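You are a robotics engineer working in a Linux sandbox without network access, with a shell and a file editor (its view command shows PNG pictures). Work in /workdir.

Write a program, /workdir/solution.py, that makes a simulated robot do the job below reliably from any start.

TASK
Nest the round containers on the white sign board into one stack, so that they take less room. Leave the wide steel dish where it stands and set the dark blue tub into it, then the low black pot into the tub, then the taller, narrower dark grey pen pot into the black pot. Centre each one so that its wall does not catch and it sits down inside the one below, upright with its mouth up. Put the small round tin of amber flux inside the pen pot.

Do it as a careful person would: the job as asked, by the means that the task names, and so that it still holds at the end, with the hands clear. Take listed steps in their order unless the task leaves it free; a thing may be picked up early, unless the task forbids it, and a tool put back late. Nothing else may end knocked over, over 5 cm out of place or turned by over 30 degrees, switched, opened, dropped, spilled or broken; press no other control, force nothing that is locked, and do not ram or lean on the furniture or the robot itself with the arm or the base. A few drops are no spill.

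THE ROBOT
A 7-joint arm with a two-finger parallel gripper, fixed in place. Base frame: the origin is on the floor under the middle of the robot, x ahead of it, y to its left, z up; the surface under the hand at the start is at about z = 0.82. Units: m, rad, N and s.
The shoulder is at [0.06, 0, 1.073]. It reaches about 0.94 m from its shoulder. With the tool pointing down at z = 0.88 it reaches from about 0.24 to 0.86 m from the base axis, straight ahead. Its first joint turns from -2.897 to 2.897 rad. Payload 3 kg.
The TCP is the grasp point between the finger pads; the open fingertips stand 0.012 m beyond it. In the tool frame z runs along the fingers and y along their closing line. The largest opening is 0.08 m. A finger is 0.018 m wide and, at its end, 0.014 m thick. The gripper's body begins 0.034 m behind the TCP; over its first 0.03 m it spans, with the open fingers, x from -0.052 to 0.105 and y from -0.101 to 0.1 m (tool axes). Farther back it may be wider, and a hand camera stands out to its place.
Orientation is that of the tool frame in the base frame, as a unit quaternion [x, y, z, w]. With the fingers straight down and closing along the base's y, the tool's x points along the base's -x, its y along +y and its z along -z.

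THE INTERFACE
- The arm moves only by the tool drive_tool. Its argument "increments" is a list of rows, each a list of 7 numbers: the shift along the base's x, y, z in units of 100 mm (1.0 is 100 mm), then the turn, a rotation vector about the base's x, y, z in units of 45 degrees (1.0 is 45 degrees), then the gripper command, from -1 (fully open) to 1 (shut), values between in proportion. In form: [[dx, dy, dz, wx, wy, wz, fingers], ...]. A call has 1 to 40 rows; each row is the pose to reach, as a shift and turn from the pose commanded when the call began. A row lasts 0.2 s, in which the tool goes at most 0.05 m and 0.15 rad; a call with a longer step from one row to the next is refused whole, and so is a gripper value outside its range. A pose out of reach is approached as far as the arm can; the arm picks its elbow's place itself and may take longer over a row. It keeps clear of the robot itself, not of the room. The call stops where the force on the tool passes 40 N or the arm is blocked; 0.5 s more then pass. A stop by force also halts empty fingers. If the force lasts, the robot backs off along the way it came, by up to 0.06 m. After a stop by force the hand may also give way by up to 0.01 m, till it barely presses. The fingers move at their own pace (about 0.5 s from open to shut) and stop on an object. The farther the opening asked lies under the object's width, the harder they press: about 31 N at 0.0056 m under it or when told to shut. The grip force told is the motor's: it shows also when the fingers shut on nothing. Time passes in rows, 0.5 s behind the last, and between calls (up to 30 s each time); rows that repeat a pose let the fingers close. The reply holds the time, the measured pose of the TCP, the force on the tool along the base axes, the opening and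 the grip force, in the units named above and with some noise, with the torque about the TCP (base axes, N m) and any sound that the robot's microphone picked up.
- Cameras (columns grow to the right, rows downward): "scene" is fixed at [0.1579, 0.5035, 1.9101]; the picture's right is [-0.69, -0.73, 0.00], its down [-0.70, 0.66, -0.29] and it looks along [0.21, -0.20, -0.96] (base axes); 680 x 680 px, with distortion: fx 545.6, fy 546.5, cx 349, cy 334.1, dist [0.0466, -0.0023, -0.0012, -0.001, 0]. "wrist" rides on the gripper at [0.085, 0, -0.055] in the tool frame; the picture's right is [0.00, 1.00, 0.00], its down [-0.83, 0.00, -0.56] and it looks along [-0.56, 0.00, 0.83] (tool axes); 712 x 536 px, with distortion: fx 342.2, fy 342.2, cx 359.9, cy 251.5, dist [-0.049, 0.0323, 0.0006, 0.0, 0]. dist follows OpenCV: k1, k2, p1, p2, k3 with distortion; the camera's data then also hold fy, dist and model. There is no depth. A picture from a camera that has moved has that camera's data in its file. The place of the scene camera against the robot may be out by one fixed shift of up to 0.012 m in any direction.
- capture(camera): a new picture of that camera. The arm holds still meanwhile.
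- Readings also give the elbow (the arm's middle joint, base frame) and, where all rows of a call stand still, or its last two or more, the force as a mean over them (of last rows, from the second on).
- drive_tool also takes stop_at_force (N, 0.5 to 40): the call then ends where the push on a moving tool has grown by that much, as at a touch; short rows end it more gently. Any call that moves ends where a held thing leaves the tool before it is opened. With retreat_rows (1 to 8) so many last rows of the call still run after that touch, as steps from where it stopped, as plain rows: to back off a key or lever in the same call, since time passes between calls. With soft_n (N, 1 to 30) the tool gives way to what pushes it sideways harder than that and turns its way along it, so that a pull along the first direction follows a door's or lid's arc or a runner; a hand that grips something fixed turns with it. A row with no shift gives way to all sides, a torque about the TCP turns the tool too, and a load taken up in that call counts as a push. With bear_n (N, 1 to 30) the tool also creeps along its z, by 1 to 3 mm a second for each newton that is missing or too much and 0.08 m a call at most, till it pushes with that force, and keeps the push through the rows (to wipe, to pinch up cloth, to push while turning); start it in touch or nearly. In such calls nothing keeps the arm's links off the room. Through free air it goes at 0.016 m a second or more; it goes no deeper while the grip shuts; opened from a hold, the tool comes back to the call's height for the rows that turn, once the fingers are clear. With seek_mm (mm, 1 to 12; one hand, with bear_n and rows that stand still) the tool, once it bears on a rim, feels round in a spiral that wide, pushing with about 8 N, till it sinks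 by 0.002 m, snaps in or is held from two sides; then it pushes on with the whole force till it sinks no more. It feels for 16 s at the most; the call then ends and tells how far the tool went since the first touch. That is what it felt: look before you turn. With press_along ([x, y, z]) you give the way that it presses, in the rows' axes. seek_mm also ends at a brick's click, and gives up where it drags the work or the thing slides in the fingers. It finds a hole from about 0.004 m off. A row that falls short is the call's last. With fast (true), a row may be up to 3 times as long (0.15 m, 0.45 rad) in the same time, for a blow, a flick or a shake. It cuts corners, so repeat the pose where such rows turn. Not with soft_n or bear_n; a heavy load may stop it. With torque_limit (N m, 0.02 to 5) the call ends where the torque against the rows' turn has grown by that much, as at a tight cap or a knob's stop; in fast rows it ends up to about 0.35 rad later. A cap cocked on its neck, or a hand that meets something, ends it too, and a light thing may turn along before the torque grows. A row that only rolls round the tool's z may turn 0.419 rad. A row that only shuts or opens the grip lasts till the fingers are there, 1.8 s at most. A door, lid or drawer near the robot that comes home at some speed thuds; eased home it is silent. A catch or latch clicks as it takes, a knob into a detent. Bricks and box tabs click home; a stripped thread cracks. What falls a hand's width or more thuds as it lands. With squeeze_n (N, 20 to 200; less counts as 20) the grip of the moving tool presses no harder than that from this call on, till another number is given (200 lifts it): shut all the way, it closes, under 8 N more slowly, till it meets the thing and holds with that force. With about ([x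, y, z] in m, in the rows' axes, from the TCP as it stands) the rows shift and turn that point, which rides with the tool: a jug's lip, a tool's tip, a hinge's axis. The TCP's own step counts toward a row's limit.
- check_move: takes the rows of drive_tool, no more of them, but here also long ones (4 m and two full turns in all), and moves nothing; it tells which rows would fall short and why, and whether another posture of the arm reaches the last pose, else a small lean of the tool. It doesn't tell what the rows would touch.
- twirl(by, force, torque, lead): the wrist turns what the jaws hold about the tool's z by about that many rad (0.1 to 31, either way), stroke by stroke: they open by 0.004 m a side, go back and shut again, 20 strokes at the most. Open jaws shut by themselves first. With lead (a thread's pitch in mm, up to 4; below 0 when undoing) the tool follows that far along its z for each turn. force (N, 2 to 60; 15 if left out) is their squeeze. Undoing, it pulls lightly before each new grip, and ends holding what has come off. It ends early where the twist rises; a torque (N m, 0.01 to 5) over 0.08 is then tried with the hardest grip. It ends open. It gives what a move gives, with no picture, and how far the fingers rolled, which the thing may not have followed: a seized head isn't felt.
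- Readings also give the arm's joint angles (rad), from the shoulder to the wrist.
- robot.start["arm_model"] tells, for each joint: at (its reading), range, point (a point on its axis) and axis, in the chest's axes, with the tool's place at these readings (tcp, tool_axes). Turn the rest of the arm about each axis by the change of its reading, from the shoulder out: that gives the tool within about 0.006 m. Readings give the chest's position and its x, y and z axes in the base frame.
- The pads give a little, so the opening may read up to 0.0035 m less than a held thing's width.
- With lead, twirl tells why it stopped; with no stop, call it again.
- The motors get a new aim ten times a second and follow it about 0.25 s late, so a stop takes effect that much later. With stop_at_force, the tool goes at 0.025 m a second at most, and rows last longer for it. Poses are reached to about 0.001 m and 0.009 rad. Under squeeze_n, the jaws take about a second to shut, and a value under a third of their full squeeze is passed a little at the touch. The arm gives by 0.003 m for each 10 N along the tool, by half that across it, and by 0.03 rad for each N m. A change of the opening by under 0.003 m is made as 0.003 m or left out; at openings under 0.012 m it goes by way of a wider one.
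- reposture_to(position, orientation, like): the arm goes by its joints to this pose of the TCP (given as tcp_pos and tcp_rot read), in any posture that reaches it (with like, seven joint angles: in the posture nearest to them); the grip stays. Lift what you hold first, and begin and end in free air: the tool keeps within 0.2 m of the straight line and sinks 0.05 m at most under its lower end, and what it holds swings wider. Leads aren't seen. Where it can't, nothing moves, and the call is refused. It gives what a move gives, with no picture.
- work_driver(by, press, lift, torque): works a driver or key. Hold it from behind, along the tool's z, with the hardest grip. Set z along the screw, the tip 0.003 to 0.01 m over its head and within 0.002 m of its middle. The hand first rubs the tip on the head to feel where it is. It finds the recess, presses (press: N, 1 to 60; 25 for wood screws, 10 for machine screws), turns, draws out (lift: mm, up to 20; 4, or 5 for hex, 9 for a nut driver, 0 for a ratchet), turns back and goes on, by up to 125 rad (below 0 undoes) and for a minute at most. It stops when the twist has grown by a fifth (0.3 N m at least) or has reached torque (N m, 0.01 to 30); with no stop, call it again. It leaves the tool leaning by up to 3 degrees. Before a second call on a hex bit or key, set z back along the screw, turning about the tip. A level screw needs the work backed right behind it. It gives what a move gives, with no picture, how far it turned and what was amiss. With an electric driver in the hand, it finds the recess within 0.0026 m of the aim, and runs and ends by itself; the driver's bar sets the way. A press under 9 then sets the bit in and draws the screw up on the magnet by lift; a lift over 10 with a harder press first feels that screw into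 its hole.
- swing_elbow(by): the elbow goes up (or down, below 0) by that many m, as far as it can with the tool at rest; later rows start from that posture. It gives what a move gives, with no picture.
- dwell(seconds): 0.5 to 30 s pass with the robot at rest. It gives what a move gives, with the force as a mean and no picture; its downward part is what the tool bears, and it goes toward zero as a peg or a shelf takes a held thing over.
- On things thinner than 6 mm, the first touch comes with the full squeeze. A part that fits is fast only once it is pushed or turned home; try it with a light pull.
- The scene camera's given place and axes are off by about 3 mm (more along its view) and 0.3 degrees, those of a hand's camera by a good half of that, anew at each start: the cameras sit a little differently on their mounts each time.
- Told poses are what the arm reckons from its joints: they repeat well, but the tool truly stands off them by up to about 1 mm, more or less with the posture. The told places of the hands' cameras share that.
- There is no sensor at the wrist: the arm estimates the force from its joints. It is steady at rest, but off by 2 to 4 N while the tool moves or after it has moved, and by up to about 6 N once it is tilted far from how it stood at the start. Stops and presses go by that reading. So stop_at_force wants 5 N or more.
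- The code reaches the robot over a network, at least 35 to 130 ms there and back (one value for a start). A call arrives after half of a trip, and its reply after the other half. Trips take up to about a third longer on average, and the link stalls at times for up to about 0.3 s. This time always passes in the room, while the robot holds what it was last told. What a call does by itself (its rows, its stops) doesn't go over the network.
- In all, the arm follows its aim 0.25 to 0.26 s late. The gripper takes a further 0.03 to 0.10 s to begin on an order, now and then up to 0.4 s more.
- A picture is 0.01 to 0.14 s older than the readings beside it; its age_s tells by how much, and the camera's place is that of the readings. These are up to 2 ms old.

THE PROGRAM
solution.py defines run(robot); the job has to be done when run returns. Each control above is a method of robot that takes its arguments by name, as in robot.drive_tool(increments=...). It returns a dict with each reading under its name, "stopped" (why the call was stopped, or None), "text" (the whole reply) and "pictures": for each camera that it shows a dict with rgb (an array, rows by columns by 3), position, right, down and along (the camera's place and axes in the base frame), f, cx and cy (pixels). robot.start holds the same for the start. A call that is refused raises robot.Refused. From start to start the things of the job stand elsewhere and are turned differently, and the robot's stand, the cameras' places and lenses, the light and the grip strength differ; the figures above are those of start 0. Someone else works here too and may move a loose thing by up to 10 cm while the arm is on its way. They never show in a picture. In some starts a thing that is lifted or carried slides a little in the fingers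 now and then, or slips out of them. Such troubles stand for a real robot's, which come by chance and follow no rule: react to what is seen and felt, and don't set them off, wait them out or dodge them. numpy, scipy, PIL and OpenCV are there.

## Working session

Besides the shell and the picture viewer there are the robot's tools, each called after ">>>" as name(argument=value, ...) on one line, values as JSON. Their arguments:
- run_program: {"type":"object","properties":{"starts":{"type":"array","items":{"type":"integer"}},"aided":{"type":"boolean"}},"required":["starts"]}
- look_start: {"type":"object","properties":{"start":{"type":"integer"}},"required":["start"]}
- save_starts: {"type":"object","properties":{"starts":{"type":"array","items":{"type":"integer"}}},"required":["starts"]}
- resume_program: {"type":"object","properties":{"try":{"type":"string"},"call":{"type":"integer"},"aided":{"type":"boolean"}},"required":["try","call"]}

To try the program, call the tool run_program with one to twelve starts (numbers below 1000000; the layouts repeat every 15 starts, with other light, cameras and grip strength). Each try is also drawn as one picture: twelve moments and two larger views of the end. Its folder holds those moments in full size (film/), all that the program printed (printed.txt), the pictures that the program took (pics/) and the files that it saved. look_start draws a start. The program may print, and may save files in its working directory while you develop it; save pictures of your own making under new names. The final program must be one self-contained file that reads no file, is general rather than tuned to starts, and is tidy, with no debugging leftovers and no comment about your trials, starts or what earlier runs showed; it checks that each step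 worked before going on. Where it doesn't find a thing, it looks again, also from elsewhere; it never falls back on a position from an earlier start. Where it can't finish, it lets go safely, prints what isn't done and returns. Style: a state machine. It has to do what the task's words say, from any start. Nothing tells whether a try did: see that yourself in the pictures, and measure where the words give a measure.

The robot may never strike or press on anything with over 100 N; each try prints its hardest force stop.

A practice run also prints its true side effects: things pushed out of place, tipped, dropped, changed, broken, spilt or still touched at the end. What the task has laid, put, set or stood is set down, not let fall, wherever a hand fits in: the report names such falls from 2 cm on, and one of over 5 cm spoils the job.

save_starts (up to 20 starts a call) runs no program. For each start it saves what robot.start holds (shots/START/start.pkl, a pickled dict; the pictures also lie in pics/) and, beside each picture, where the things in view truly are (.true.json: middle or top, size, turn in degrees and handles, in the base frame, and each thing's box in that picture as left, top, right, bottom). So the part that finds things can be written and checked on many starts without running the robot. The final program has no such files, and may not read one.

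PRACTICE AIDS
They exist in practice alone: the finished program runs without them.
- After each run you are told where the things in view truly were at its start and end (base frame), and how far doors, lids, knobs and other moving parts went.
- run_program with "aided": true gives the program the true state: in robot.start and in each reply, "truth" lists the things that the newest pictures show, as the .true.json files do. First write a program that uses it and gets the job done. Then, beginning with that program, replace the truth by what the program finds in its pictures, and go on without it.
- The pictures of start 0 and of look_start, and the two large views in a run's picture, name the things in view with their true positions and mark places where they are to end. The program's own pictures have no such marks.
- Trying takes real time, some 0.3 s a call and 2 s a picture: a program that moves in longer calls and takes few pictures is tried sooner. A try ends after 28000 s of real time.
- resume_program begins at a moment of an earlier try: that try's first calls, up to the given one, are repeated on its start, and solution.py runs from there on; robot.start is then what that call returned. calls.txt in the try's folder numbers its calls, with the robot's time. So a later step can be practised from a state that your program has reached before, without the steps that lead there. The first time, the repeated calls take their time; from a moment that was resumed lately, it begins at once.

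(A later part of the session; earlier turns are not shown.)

View /workdir/pics/r037_lift.png

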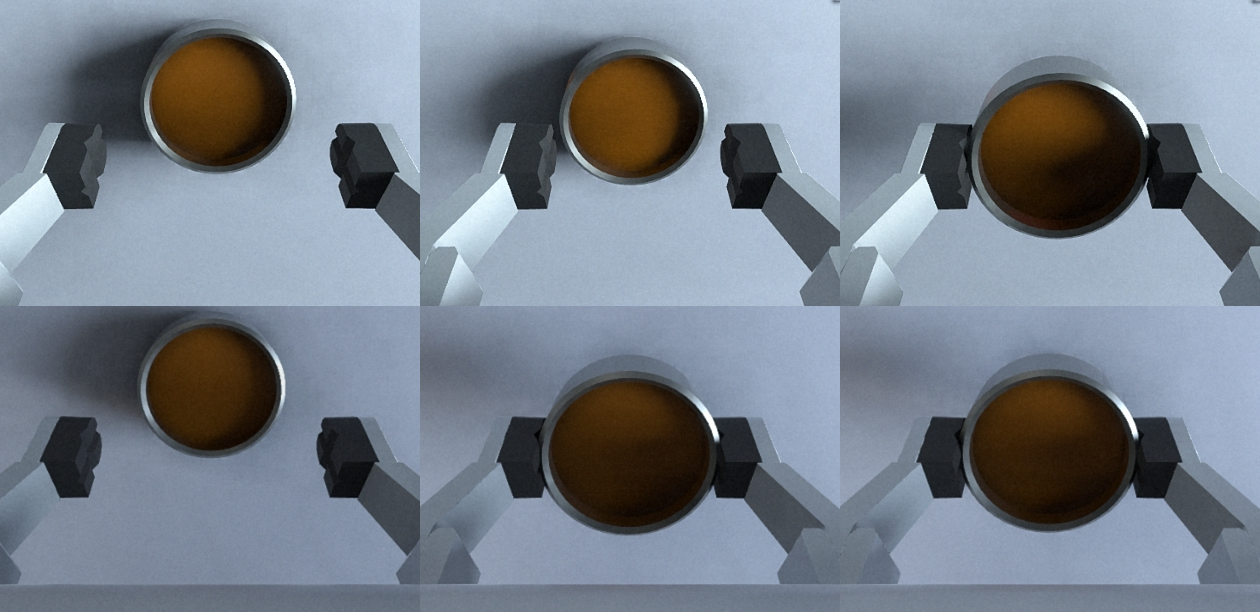

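>>> run_program(starts=[172,173,174,175,176,177,178,179,180,181,182,183])

```text
start 172: the program ran to its end; ended at 158 s after 105 calls; force stops 0; side effects: none; picture: runs/039_start172/film.png
truly, at the start (base frame, m): blue plastic tub middle [0.463, 0.131, 0.844], turned -55.0 degrees; steel parts dish middle [0.366, 0.281, 0.841], turned -48.0 degrees; black scrap pot middle [0.708, 0.443, 0.847], turned 22.0 degrees; pen pot middle [0.115, 0.648, 0.869], turned 138.0 degrees; tin of rosin flux middle [0.46, 0.762, 0.828], turned -135.0 degrees; curled blue liner scrap middle [0.618, -0.046, 0.834], its own corners [[0.693, -0.073, 0.837], [0.618, -0.002, 0.829], [0.619, 0.002, 0.827], [0.689, -0.07, 0.837]], 66% lying open; self-adhesive light strip middle [0.688, 0.066, 0.829], its own corners [[0.67, 0.041, 0.821], [0.838, 0.407, 0.823], [0.838, 0.407, 0.829], [0.672, 0.036, 0.821]], 98% lying open; blue backing liner middle [0.689, 0.067, 0.829], its own corners [[0.63, 0.023, 0.826], [0.837, 0.408, 0.823], [0.837, 0.408, 0.829], [0.632, 0.02, 0.822]], 99% lying open
truly, at the end (base frame, m): blue plastic tub middle [0.366, 0.281, 0.857], turned -5.0 degrees; steel parts dish middle [0.366, 0.281, 0.841], turned -48.0 degrees; black scrap pot middle [0.366, 0.279, 0.865], turned 32.0 degrees; pen pot middle [0.366, 0.279, 0.912], turned 90.0 degrees; tin of rosin flux middle [0.367, 0.279, 0.875], turned 116.0 degrees; black smartphone side button middle [0.532, 0.437, 0.825], slid to -0.0 (shut 0.0, open 0.001); black smartphone middle [0.506, 0.474, 0.825], turned -89.0 degrees
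truly, parts that move: black smartphone side button slides from 0 (shut) to 1 (open) mm: -0 at the start, -0 to -0 on the way, -0 at the end
Done: the tub, the black pot and the pen pot are nested in the dish, with the tin inside.

start 173: the program ran to its end; ended at 166 s after 107 calls; force stops 0; side effects: none; picture: runs/039_start173/film.png
truly, at the start (base frame, m): blue plastic tub middle [0.606, 0.077, 0.843], turned 70.0 degrees; steel parts dish middle [0.24, 0.243, 0.841], turned -155.0 degrees; black scrap pot middle [0.73, 0.25, 0.847], turned 38.0 degrees; pen pot middle [0.146, 0.434, 0.869], turned -93.0 degrees; tin of rosin flux middle [0.27, 0.645, 0.828], turned -136.0 degrees
truly, at the end (base frame, m): blue plastic tub middle [0.242, 0.243, 0.857], turned -152.0 degrees; steel parts dish middle [0.24, 0.243, 0.841], turned -155.0 degrees; black scrap pot middle [0.24, 0.242, 0.865], turned 155.0 degrees; pen pot middle [0.24, 0.242, 0.911], turned -49.0 degrees; tin of rosin flux middle [0.241, 0.242, 0.874], turned -43.0 degrees; black smartphone middle [0.577, 0.403, 0.825], turned -89.0 degrees
truly, parts that move: black smartphone side button slides from 0 (shut) to 1 (open) mm: -0 at the start, -0 to -0 on the way, -0 at the end
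Done: the tub, the black pot and the pen pot are nested in the dish, with the tin inside.

start 174: the program ran to its end; ended at 163 s after 103 calls; force stops 0; side effects: none; picture: runs/039_start174/film.png
truly, at the start (base frame, m): blue plastic tub middle [0.479, 0.036, 0.844], turned 109.0 degrees; steel parts dish middle [0.26, 0.225, 0.842], turned 162.0 degrees; black scrap pot middle [0.59, 0.277, 0.847], turned 17.0 degrees; pen pot middle [0.142, 0.583, 0.869], turned 24.0 degrees; tin of rosin flux middle [0.305, 0.745, 0.828], turned 57.0 degrees; curled blue liner scrap middle [0.618, -0.046, 0.834], its own corners [[0.693, -0.073, 0.837], [0.618, -0.002, 0.829], [0.619, 0.002, 0.827], [0.689, -0.07, 0.837]], 66% lying open; self-adhesive light strip middle [0.688, 0.066, 0.829], its own corners [[0.67, 0.041, 0.821], [0.838, 0.407, 0.823], [0.838, 0.407, 0.829], [0.672, 0.036, 0.821]], 98% lying open; blue backing liner middle [0.689, 0.067, 0.829], its own corners [[0.63, 0.023, 0.826], [0.837, 0.408, 0.823], [0.837, 0.408, 0.829], [0.632, 0.02, 0.822]], 99% lying open
truly, at the end (base frame, m): blue plastic tub middle [0.26, 0.227, 0.858], turned 74.0 degrees; steel parts dish middle [0.26, 0.225, 0.842], turned 162.0 degrees; black scrap pot middle [0.256, 0.229, 0.866], turned -55.0 degrees; pen pot middle [0.256, 0.229, 0.912], turned 73.0 degrees; tin of rosin flux middle [0.26, 0.231, 0.875], turned -105.0 degrees; black smartphone side button middle [0.532, 0.437, 0.825], slid to -0.0 (shut 0.0, open 0.001); black smartphone middle [0.506, 0.474, 0.825], turned -89.0 degrees
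truly, parts that move: black smartphone side button slides from 0 (shut) to 1 (open) mm: -0 at the start, -0 to -0 on the way, -0 at the end
Done: the tub, the black pot and the pen pot are nested in the dish, with the tin inside.

start 175: the program ran to its end; ended at 192 s after 126 calls; force stops 0; side effects: none; picture: runs/039_start175/film.png
truly, at the start (base frame, m): blue plastic tub middle [0.488, -0.28, 0.843], turned -92.0 degrees; steel parts dish middle [0.407, -0.033, 0.841], turned -156.0 degrees; black scrap pot middle [0.65, -0.25, 0.847], turned -90.0 degrees; pen pot middle [0.338, 0.213, 0.869], turned -6.0 degrees; tin of rosin flux middle [0.819, 0.27, 0.828], turned 80.0 degrees; black smartphone middle [0.643, -0.073, 0.825], turned -134.0 degrees
truly, at the end (base frame, m): blue plastic tub middle [0.408, -0.034, 0.857], turned -16.0 degrees; steel parts dish middle [0.407, -0.033, 0.841], turned -156.0 degrees; black scrap pot middle [0.403, -0.033, 0.865], turned -158.0 degrees; pen pot middle [0.403, -0.033, 0.911], turned -41.0 degrees; tin of rosin flux middle [0.405, -0.033, 0.874], turned 134.0 degrees; black smartphone middle [0.643, -0.073, 0.825], turned -134.0 degrees; silver foil pouch middle [0.765, -0.038, 0.825]
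truly, parts that move: black smartphone side button slides from 0 (shut) to 1 (open) mm: -0 at the start, -0 to -0 on the way, -0 at the end
Done: the tub, the black pot and the pen pot are nested in the dish, with the tin inside.

start 176: the program ran to its end; ended at 217 s after 129 calls; force stops 0; side effects: none; picture: runs/039_start176/film.png
truly, at the start (base frame, m): blue plastic tub middle [0.435, 0.04, 0.844], turned -127.0 degrees; steel parts dish middle [0.277, 0.213, 0.842], turned 179.0 degrees; black scrap pot middle [0.544, 0.233, 0.847], turned 1.0 degrees; pen pot middle [0.219, 0.673, 0.869], turned 123.0 degrees; tin of rosin flux middle [0.331, 0.806, 0.828], turned -69.0 degrees; curled blue liner scrap middle [0.618, -0.046, 0.834], its own corners [[0.693, -0.073, 0.837], [0.618, -0.002, 0.829], [0.619, 0.002, 0.827], [0.689, -0.07, 0.837]], 66% lying open
truly, at the end (base frame, m): blue plastic tub middle [0.279, 0.212, 0.859], turned -25.0 degrees; steel parts dish middle [0.277, 0.213, 0.842], turned 179.0 degrees; black scrap pot middle [0.28, 0.21, 0.866], turned 102.0 degrees; pen pot middle [0.281, 0.21, 0.913], turned 9.0 degrees; tin of rosin flux middle [0.28, 0.21, 0.876], turned 147.0 degrees; black smartphone side button middle [0.532, 0.437, 0.825], slid to -0.0 (shut 0.0, open 0.001); black smartphone middle [0.506, 0.474, 0.825], turned -89.0 degrees
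truly, parts that move: black smartphone side button slides from 0 (shut) to 1 (open) mm: -0 at the start, -0 to -0 on the way, -0 at the end
Done: the tub, the black pot and the pen pot are nested in the dish, with the tin inside.

start 177: the program ran to its end; ended at 168 s after 101 calls; force stops 0; side effects: none; picture: runs/039_start177/film.png
truly, at the start (base frame, m): blue plastic tub middle [0.518, -0.308, 0.843], turned -173.0 degrees; steel parts dish middle [0.379, -0.073, 0.842], turned 77.0 degrees; black scrap pot middle [0.865, -0.199, 0.847], turned -99.0 degrees; pen pot middle [0.61, 0.3, 0.869], turned 26.0 degrees; tin of rosin flux middle [0.754, 0.207, 0.828], turned -137.0 degrees
truly, at the end (base frame, m): blue plastic tub middle [0.379, -0.077, 0.859], turned -81.0 degrees; steel parts dish middle [0.379, -0.073, 0.842], turned 77.0 degrees; black scrap pot middle [0.38, -0.075, 0.866], turned 129.0 degrees; pen pot middle [0.381, -0.075, 0.912], turned -89.0 degrees; tin of rosin flux middle [0.381, -0.074, 0.875], turned -67.0 degrees; black smartphone side button middle [0.685, -0.118, 0.825], slid to -0.0 (shut 0.0, open 0.001); black smartphone middle [0.693, -0.073, 0.825], turned -134.0 degrees
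truly, parts that move: black smartphone side button slides from 0 (shut) to 1 (open) mm: -0 at the start, -0 to -0 on the way, -0 at the end
Done: the tub, the black pot and the pen pot are nested in the dish, with the tin inside.

start 178: the program ran to its end; ended at 169 s after 108 calls; force stops 0; side effects: none; picture: runs/039_start178/film.png
truly, at the start (base frame, m): blue plastic tub middle [0.378, -0.126, 0.844], turned 117.0 degrees; steel parts dish middle [0.329, 0.191, 0.842], turned 121.0 degrees; black scrap pot middle [0.843, -0.012, 0.847], turned 116.0 degrees; pen pot middle [0.498, 0.505, 0.87], turned -85.0 degrees; tin of rosin flux middle [0.822, 0.403, 0.828], turned 8.0 degrees
truly, at the end (base frame, m): blue plastic tub middle [0.327, 0.192, 0.858], turned -147.0 degrees; steel parts dish middle [0.329, 0.191, 0.842], turned 121.0 degrees; black scrap pot middle [0.327, 0.192, 0.866], turned -120.0 degrees; pen pot middle [0.327, 0.192, 0.912], turned -169.0 degrees; tin of rosin flux middle [0.327, 0.193, 0.875], turned -106.0 degrees; black smartphone middle [0.643, 0.127, 0.825], turned -134.0 degrees; black smartphone side button middle [0.635, 0.083, 0.825], slid to -0.0 (shut 0.0, open 0.001)
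truly, parts that move: black smartphone side button slides from 0 (shut) to 1 (open) mm: -0 at the start, -0 to -0 on the way, -0 at the end
Done: the tub, the black pot and the pen pot are nested in the dish, with the tin inside.

start 179: the program ran to its end; ended at 142 s after 103 calls; force stops 0; side effects: none; picture: runs/039_start179/film.png
truly, at the start (base frame, m): blue plastic tub middle [0.5, 0.09, 0.845], turned -73.0 degrees; steel parts dish middle [0.375, 0.356, 0.841], turned -91.0 degrees; black scrap pot middle [0.674, 0.409, 0.847], turned -21.0 degrees; pen pot middle [0.27, 0.519, 0.87], turned -113.0 degrees; tin of rosin flux middle [0.277, 0.666, 0.828], turned 115.0 degrees
truly, at the end (base frame, m): blue plastic tub middle [0.376, 0.357, 0.857], turned -10.0 degrees; steel parts dish middle [0.375, 0.356, 0.841], turned -91.0 degrees; black scrap pot middle [0.375, 0.355, 0.865], turned -14.0 degrees; pen pot middle [0.375, 0.356, 0.912], turned -134.0 degrees; tin of rosin flux middle [0.382, 0.363, 0.875], turned 93.0 degrees; black smartphone side button middle [0.567, 0.472, 0.825], slid to -0.0 (shut 0.0, open 0.001); black smartphone middle [0.542, 0.509, 0.825], turned -89.0 degrees
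truly, parts that move: black smartphone side button slides from 0 (shut) to 1 (open) mm: -0 at the start, -0 to -0 on the way, -0 at the end
Done: the tub, the black pot and the pen pot are nested in the dish, with the tin inside.

start 180: the program ran to its end; ended at 196 s after 119 calls; force stops 0; side effects: none; picture: runs/039_start180/film.png
truly, at the start (base frame, m): blue plastic tub middle [0.636, 0.212, 0.843], turned -45.0 degrees; steel parts dish middle [0.426, 0.118, 0.842], turned 177.0 degrees; black scrap pot middle [0.728, 0.306, 0.847], turned -46.0 degrees; pen pot middle [0.146, 0.61, 0.869], turned -157.0 degrees; tin of rosin flux middle [0.442, 0.759, 0.828], turned 101.0 degrees; curled blue liner scrap middle [0.689, -0.045, 0.834], its own corners [[0.764, -0.073, 0.837], [0.689, -0.002, 0.829], [0.69, 0.002, 0.827], [0.76, -0.07, 0.837]], 66% lying open
truly, at the end (base frame, m): blue plastic tub middle [0.423, 0.119, 0.858], turned -4.0 degrees; steel parts dish middle [0.426, 0.118, 0.842], turned 177.0 degrees; black scrap pot middle [0.417, 0.119, 0.866], turned -29.0 degrees; pen pot middle [0.417, 0.119, 0.912], turned 163.0 degrees; tin of rosin flux middle [0.419, 0.119, 0.875], turned -41.0 degrees; curled blue liner scrap middle [0.689, -0.045, 0.834], its own corners [[0.764, -0.073, 0.837], [0.689, -0.002, 0.829], [0.69, 0.002, 0.827], [0.76, -0.07, 0.837]], 66% lying open
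truly, parts that move: black smartphone side button slides from 0 (shut) to 1 (open) mm: -0 at the start, -0 to -0 on the way, -0 at the end
Done: the tub, the black pot and the pen pot are nested in the dish, with the tin inside.

start 181: the program ran to its end; ended at 163 s after 102 calls; force stops 0; side effects: none; picture: runs/039_start181/film.png
truly, at the start (base frame, m): blue plastic tub middle [0.503, 0.056, 0.844], turned -167.0 degrees; steel parts dish middle [0.263, 0.293, 0.841], turned 152.0 degrees; black scrap pot middle [0.713, 0.382, 0.847], turned -154.0 degrees; pen pot middle [0.402, 0.411, 0.869], turned 109.0 degrees; tin of rosin flux middle [0.41, 0.774, 0.828], turned 89.0 degrees
truly, at the end (base frame, m): blue plastic tub middle [0.263, 0.293, 0.857], turned -95.0 degrees; steel parts dish middle [0.263, 0.293, 0.841], turned 152.0 degrees; black scrap pot middle [0.263, 0.292, 0.865], turned -94.0 degrees; pen pot middle [0.263, 0.292, 0.912], turned 154.0 degrees; tin of rosin flux middle [0.263, 0.291, 0.875], turned -29.0 degrees
truly, parts that move: black smartphone side button slides from 0 (shut) to 1 (open) mm: -0 at the start, -0 to -0 on the way, -0 at the end
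Done: the tub, the black pot and the pen pot are nested in the dish, with the tin inside.

start 182: the program ran to its end; ended at 157 s after 108 calls; force stops 0; side effects: none; picture: runs/039_start182/film.png
truly, at the start (base frame, m): blue plastic tub middle [0.54, 0.106, 0.845], turned 46.0 degrees; steel parts dish middle [0.35, 0.228, 0.842], turned -156.0 degrees; black scrap pot middle [0.735, 0.389, 0.847], turned -34.0 degrees; pen pot middle [0.213, 0.536, 0.87], turned -170.0 degrees; tin of rosin flux middle [0.24, 0.704, 0.828], turned -59.0 degrees
truly, at the end (base frame, m): blue plastic tub middle [0.351, 0.228, 0.859], turned 103.0 degrees; steel parts dish middle [0.35, 0.228, 0.842], turned -156.0 degrees; black scrap pot middle [0.354, 0.228, 0.866], turned 26.0 degrees; pen pot middle [0.354, 0.228, 0.913], turned 178.0 degrees; tin of rosin flux middle [0.354, 0.229, 0.876], turned -97.0 degrees; black smartphone side button middle [0.567, 0.472, 0.825], slid to -0.0 (shut 0.0, open 0.001)
truly, parts that move: black smartphone side button slides from 0 (shut) to 1 (open) mm: -0 at the start, -0 to -0 on the way, -0 at the end
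Done: the tub, the black pot and the pen pot are nested in the dish, with the tin inside.

start 183: the program ran to its end; ended at 210 s after 136 calls; force stops 0; side effects: none; picture: runs/039_start183/film.png
truly, at the start (base frame, m): blue plastic tub middle [0.53, 0.207, 0.843], turned -121.0 degrees; steel parts dish middle [0.334, 0.337, 0.841], turned -137.0 degrees; black scrap pot middle [0.761, 0.535, 0.847], turned -139.0 degrees; pen pot middle [0.207, 0.566, 0.87], turned -177.0 degrees; tin of rosin flux middle [0.414, 0.762, 0.828], turned -65.0 degrees; black smartphone middle [0.506, 0.474, 0.825], turned -89.0 degrees
truly, at the end (base frame, m): blue plastic tub middle [0.333, 0.336, 0.857], turned -71.0 degrees; steel parts dish middle [0.334, 0.337, 0.841], turned -137.0 degrees; black scrap pot middle [0.332, 0.339, 0.865], turned -80.0 degrees; pen pot middle [0.332, 0.339, 0.912], turned 156.0 degrees; tin of rosin flux middle [0.331, 0.339, 0.875], turned -81.0 degrees; black smartphone middle [0.506, 0.474, 0.825], turned -89.0 degrees; black smartphone side button middle [0.532, 0.437, 0.825], slid to -0.0 (shut 0.0, open 0.001)
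truly, parts that move: black smartphone side button slides from 0 (shut) to 1 (open) mm: -0 at the start, -0 to -0 on the way, -0 at the end
Done: the tub, the black pot and the pen pot are nested in the dish, with the tin inside.
```

```bash
cd /workdir; cmp solution.py runs/039_start183/solution.py && echo same-file; for s in $(seq 172 183); do echo -n "$s:$(ls runs/039_start$s/pics | grep -c 'scene.*png')/$(ls runs/039_start$s/pics | grep -c 'wrist.*png') "; done; python3 - <<'E'
import glob,cv2,numpy as np
rows=[]
for s in (175,176,180,183):
    fs=sorted(glob.glob(f'runs/039_start{s}/pics/*_wrist.png'))[1:]
    ims=[]
    for f in fs[:33]:
        im=cv2.resize(cv2.imread(f),(160,120),interpolation=cv2.INTER_AREA); cv2.putText(im,f"{s}:{f.split('/')[-1][:3]}",(3,12),0,0.42,(0,255,255),1); ims.append(im)
    ims+=[np.zeros_like(ims[0])]*(33-len(ims))
    rows+=[np.hstack(ims[i:i+11]) for i in (0,11,22)]
cv2.imwrite('pics/r039_long.png',np.vstack(rows))
E
```

```text
same-file
172:5/26 173:5/26 174:5/26 175:8/32 176:8/32 177:5/25 178:6/27 179:5/26 180:6/29 181:5/25 182:7/28 183:8/34 
```

View /workdir/pics/r039_long.png

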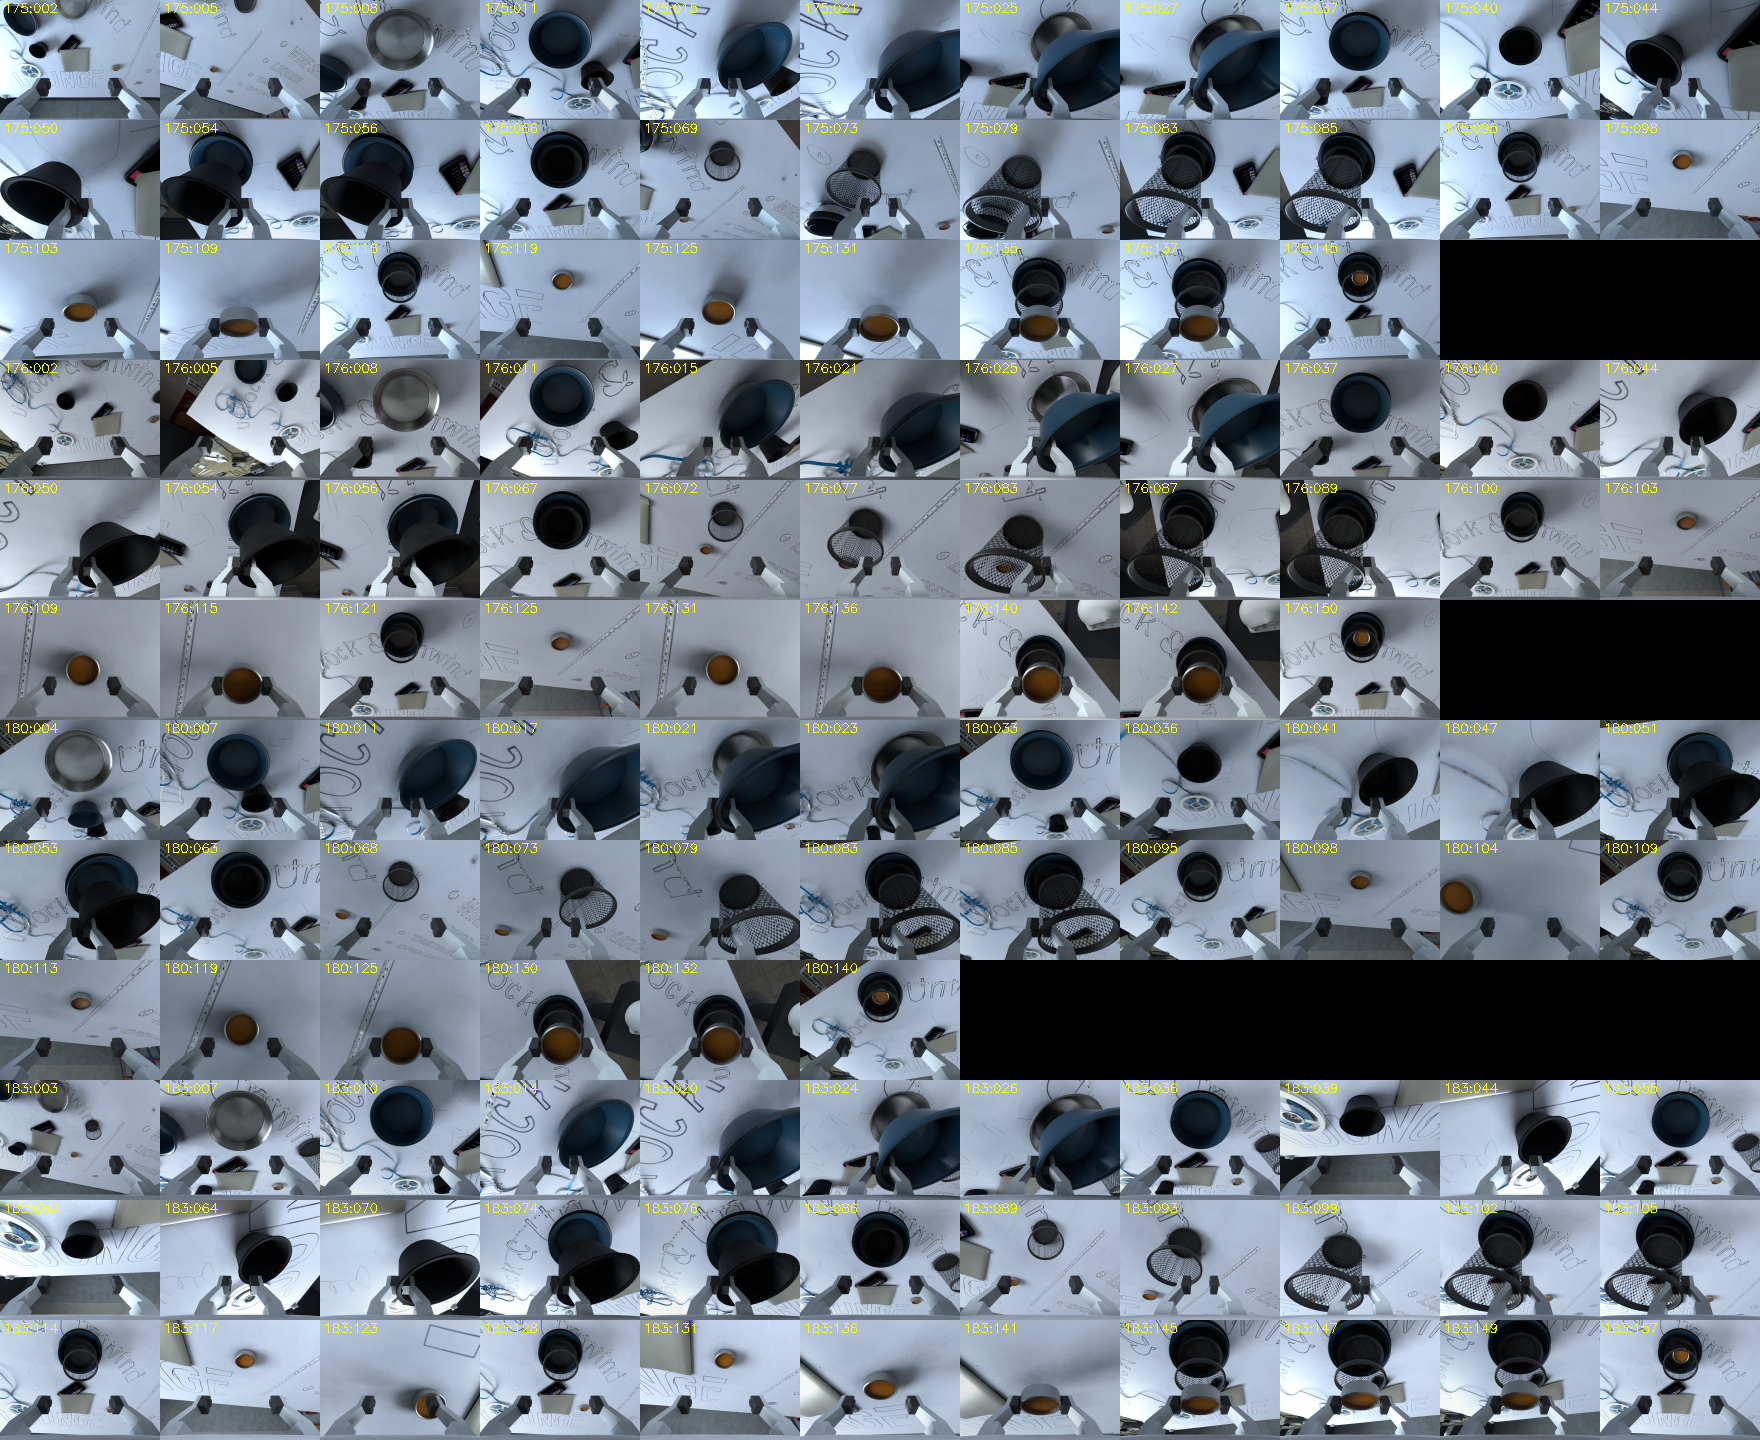

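```bash
cd /workdir; python3 - <<'E'
import glob,cv2,numpy as np
rows=[]
for s in (160,162,163,164,168,178,182):
    fs=sorted(glob.glob(f'runs/03[79]_start{s}/pics/*_wrist.png'))[1:]
    ims=[]
    for f in fs[:28]:
        im=cv2.resize(cv2.imread(f),(132,99),interpolation=cv2.INTER_AREA); cv2.putText(im,f"{s}:{f.split('/')[-1][:3]}",(3,12),0,0.42,(0,255,255),1); ims.append(im)
    ims+=[np.zeros_like(ims[0])]*(28-len(ims))
    rows+=[np.hstack(ims[i:i+14]) for i in (0,14)]
cv2.imwrite('pics/r039_rest.png',np.vstack(rows))
E
```

```text
(no output)
```

View /workdir/pics/r039_rest.png

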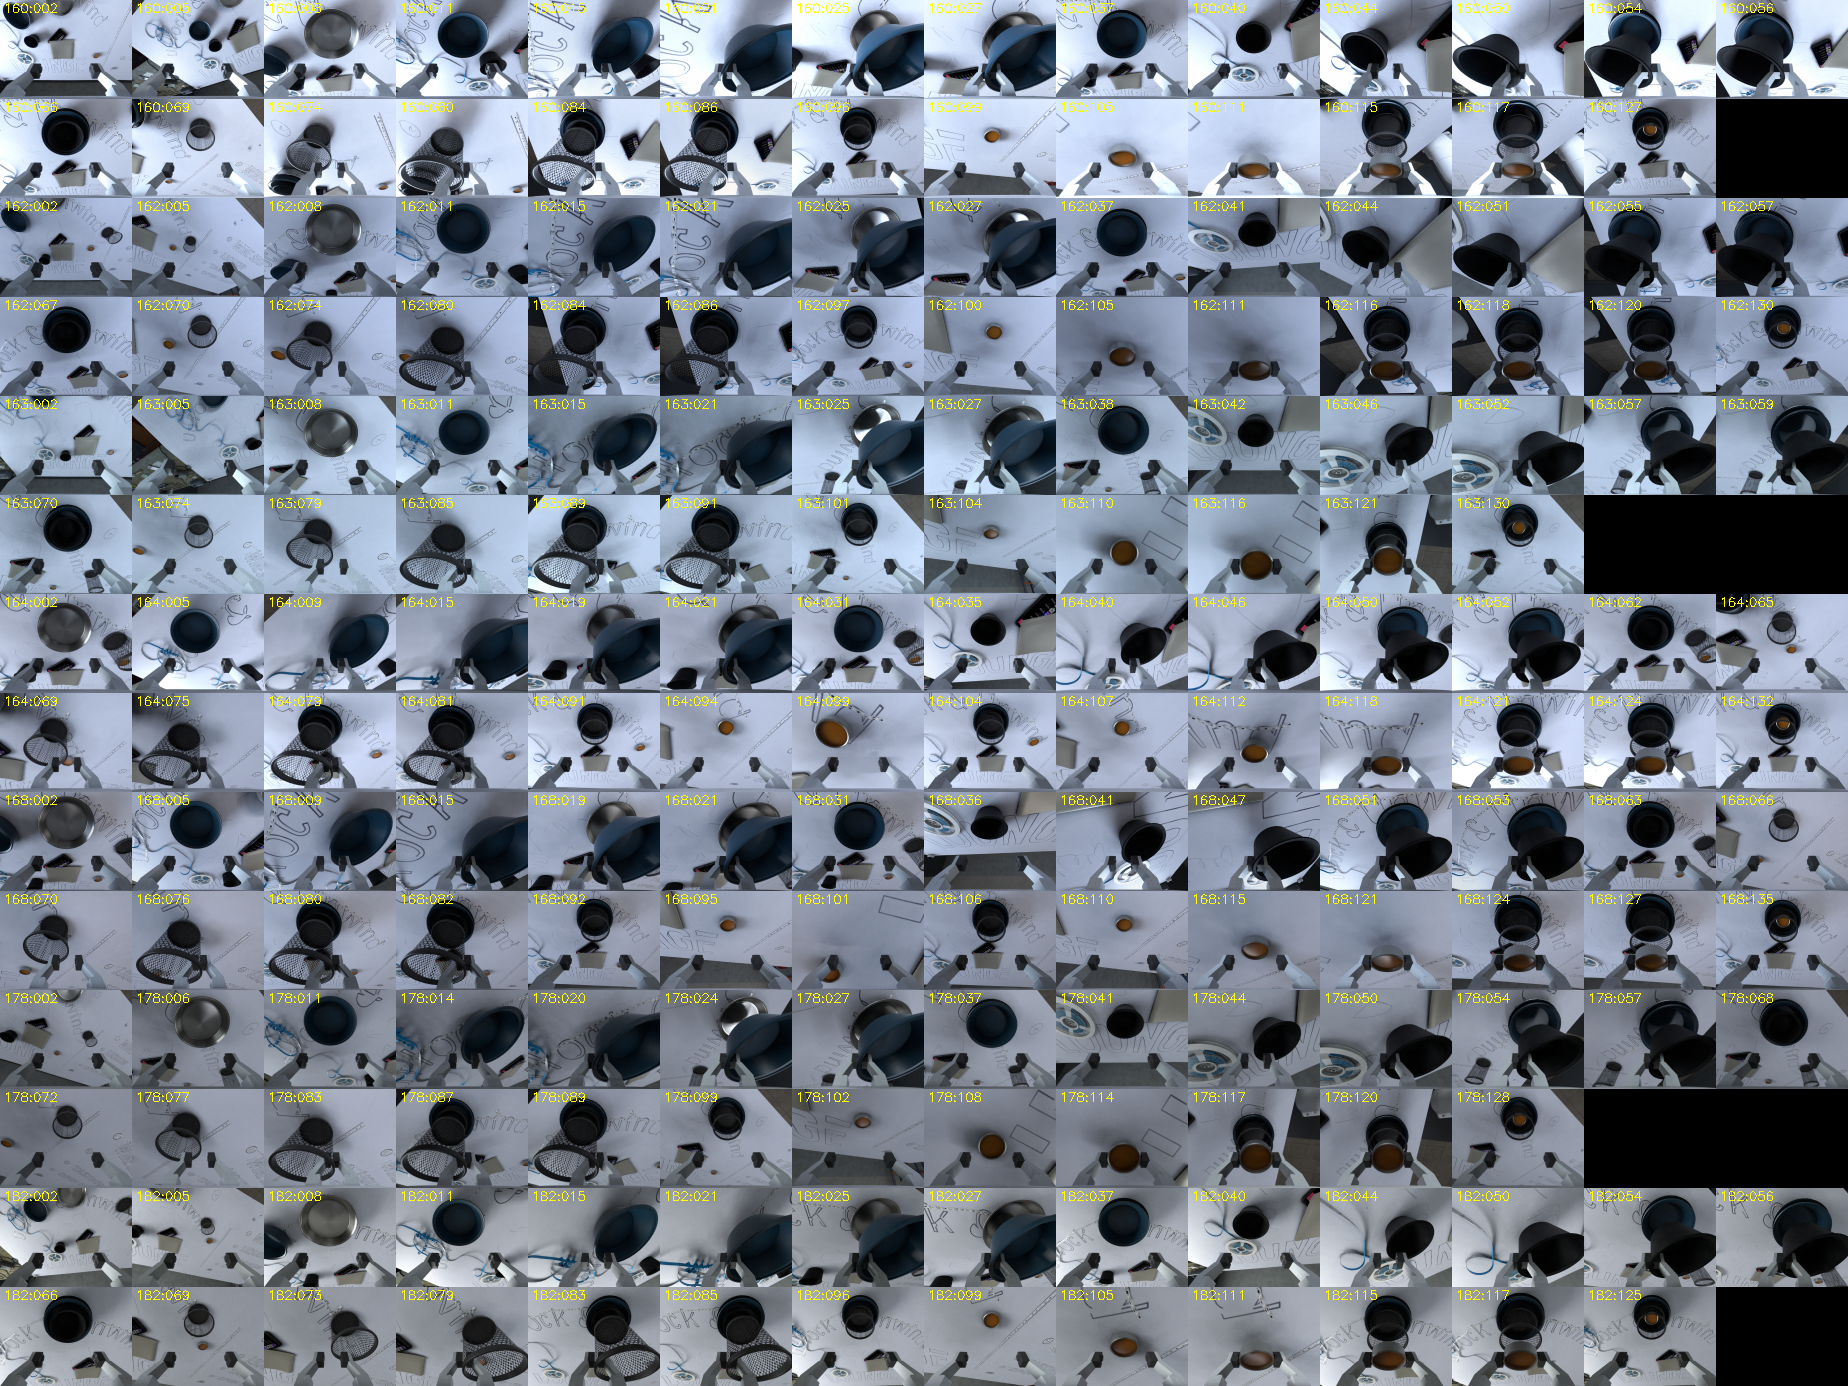

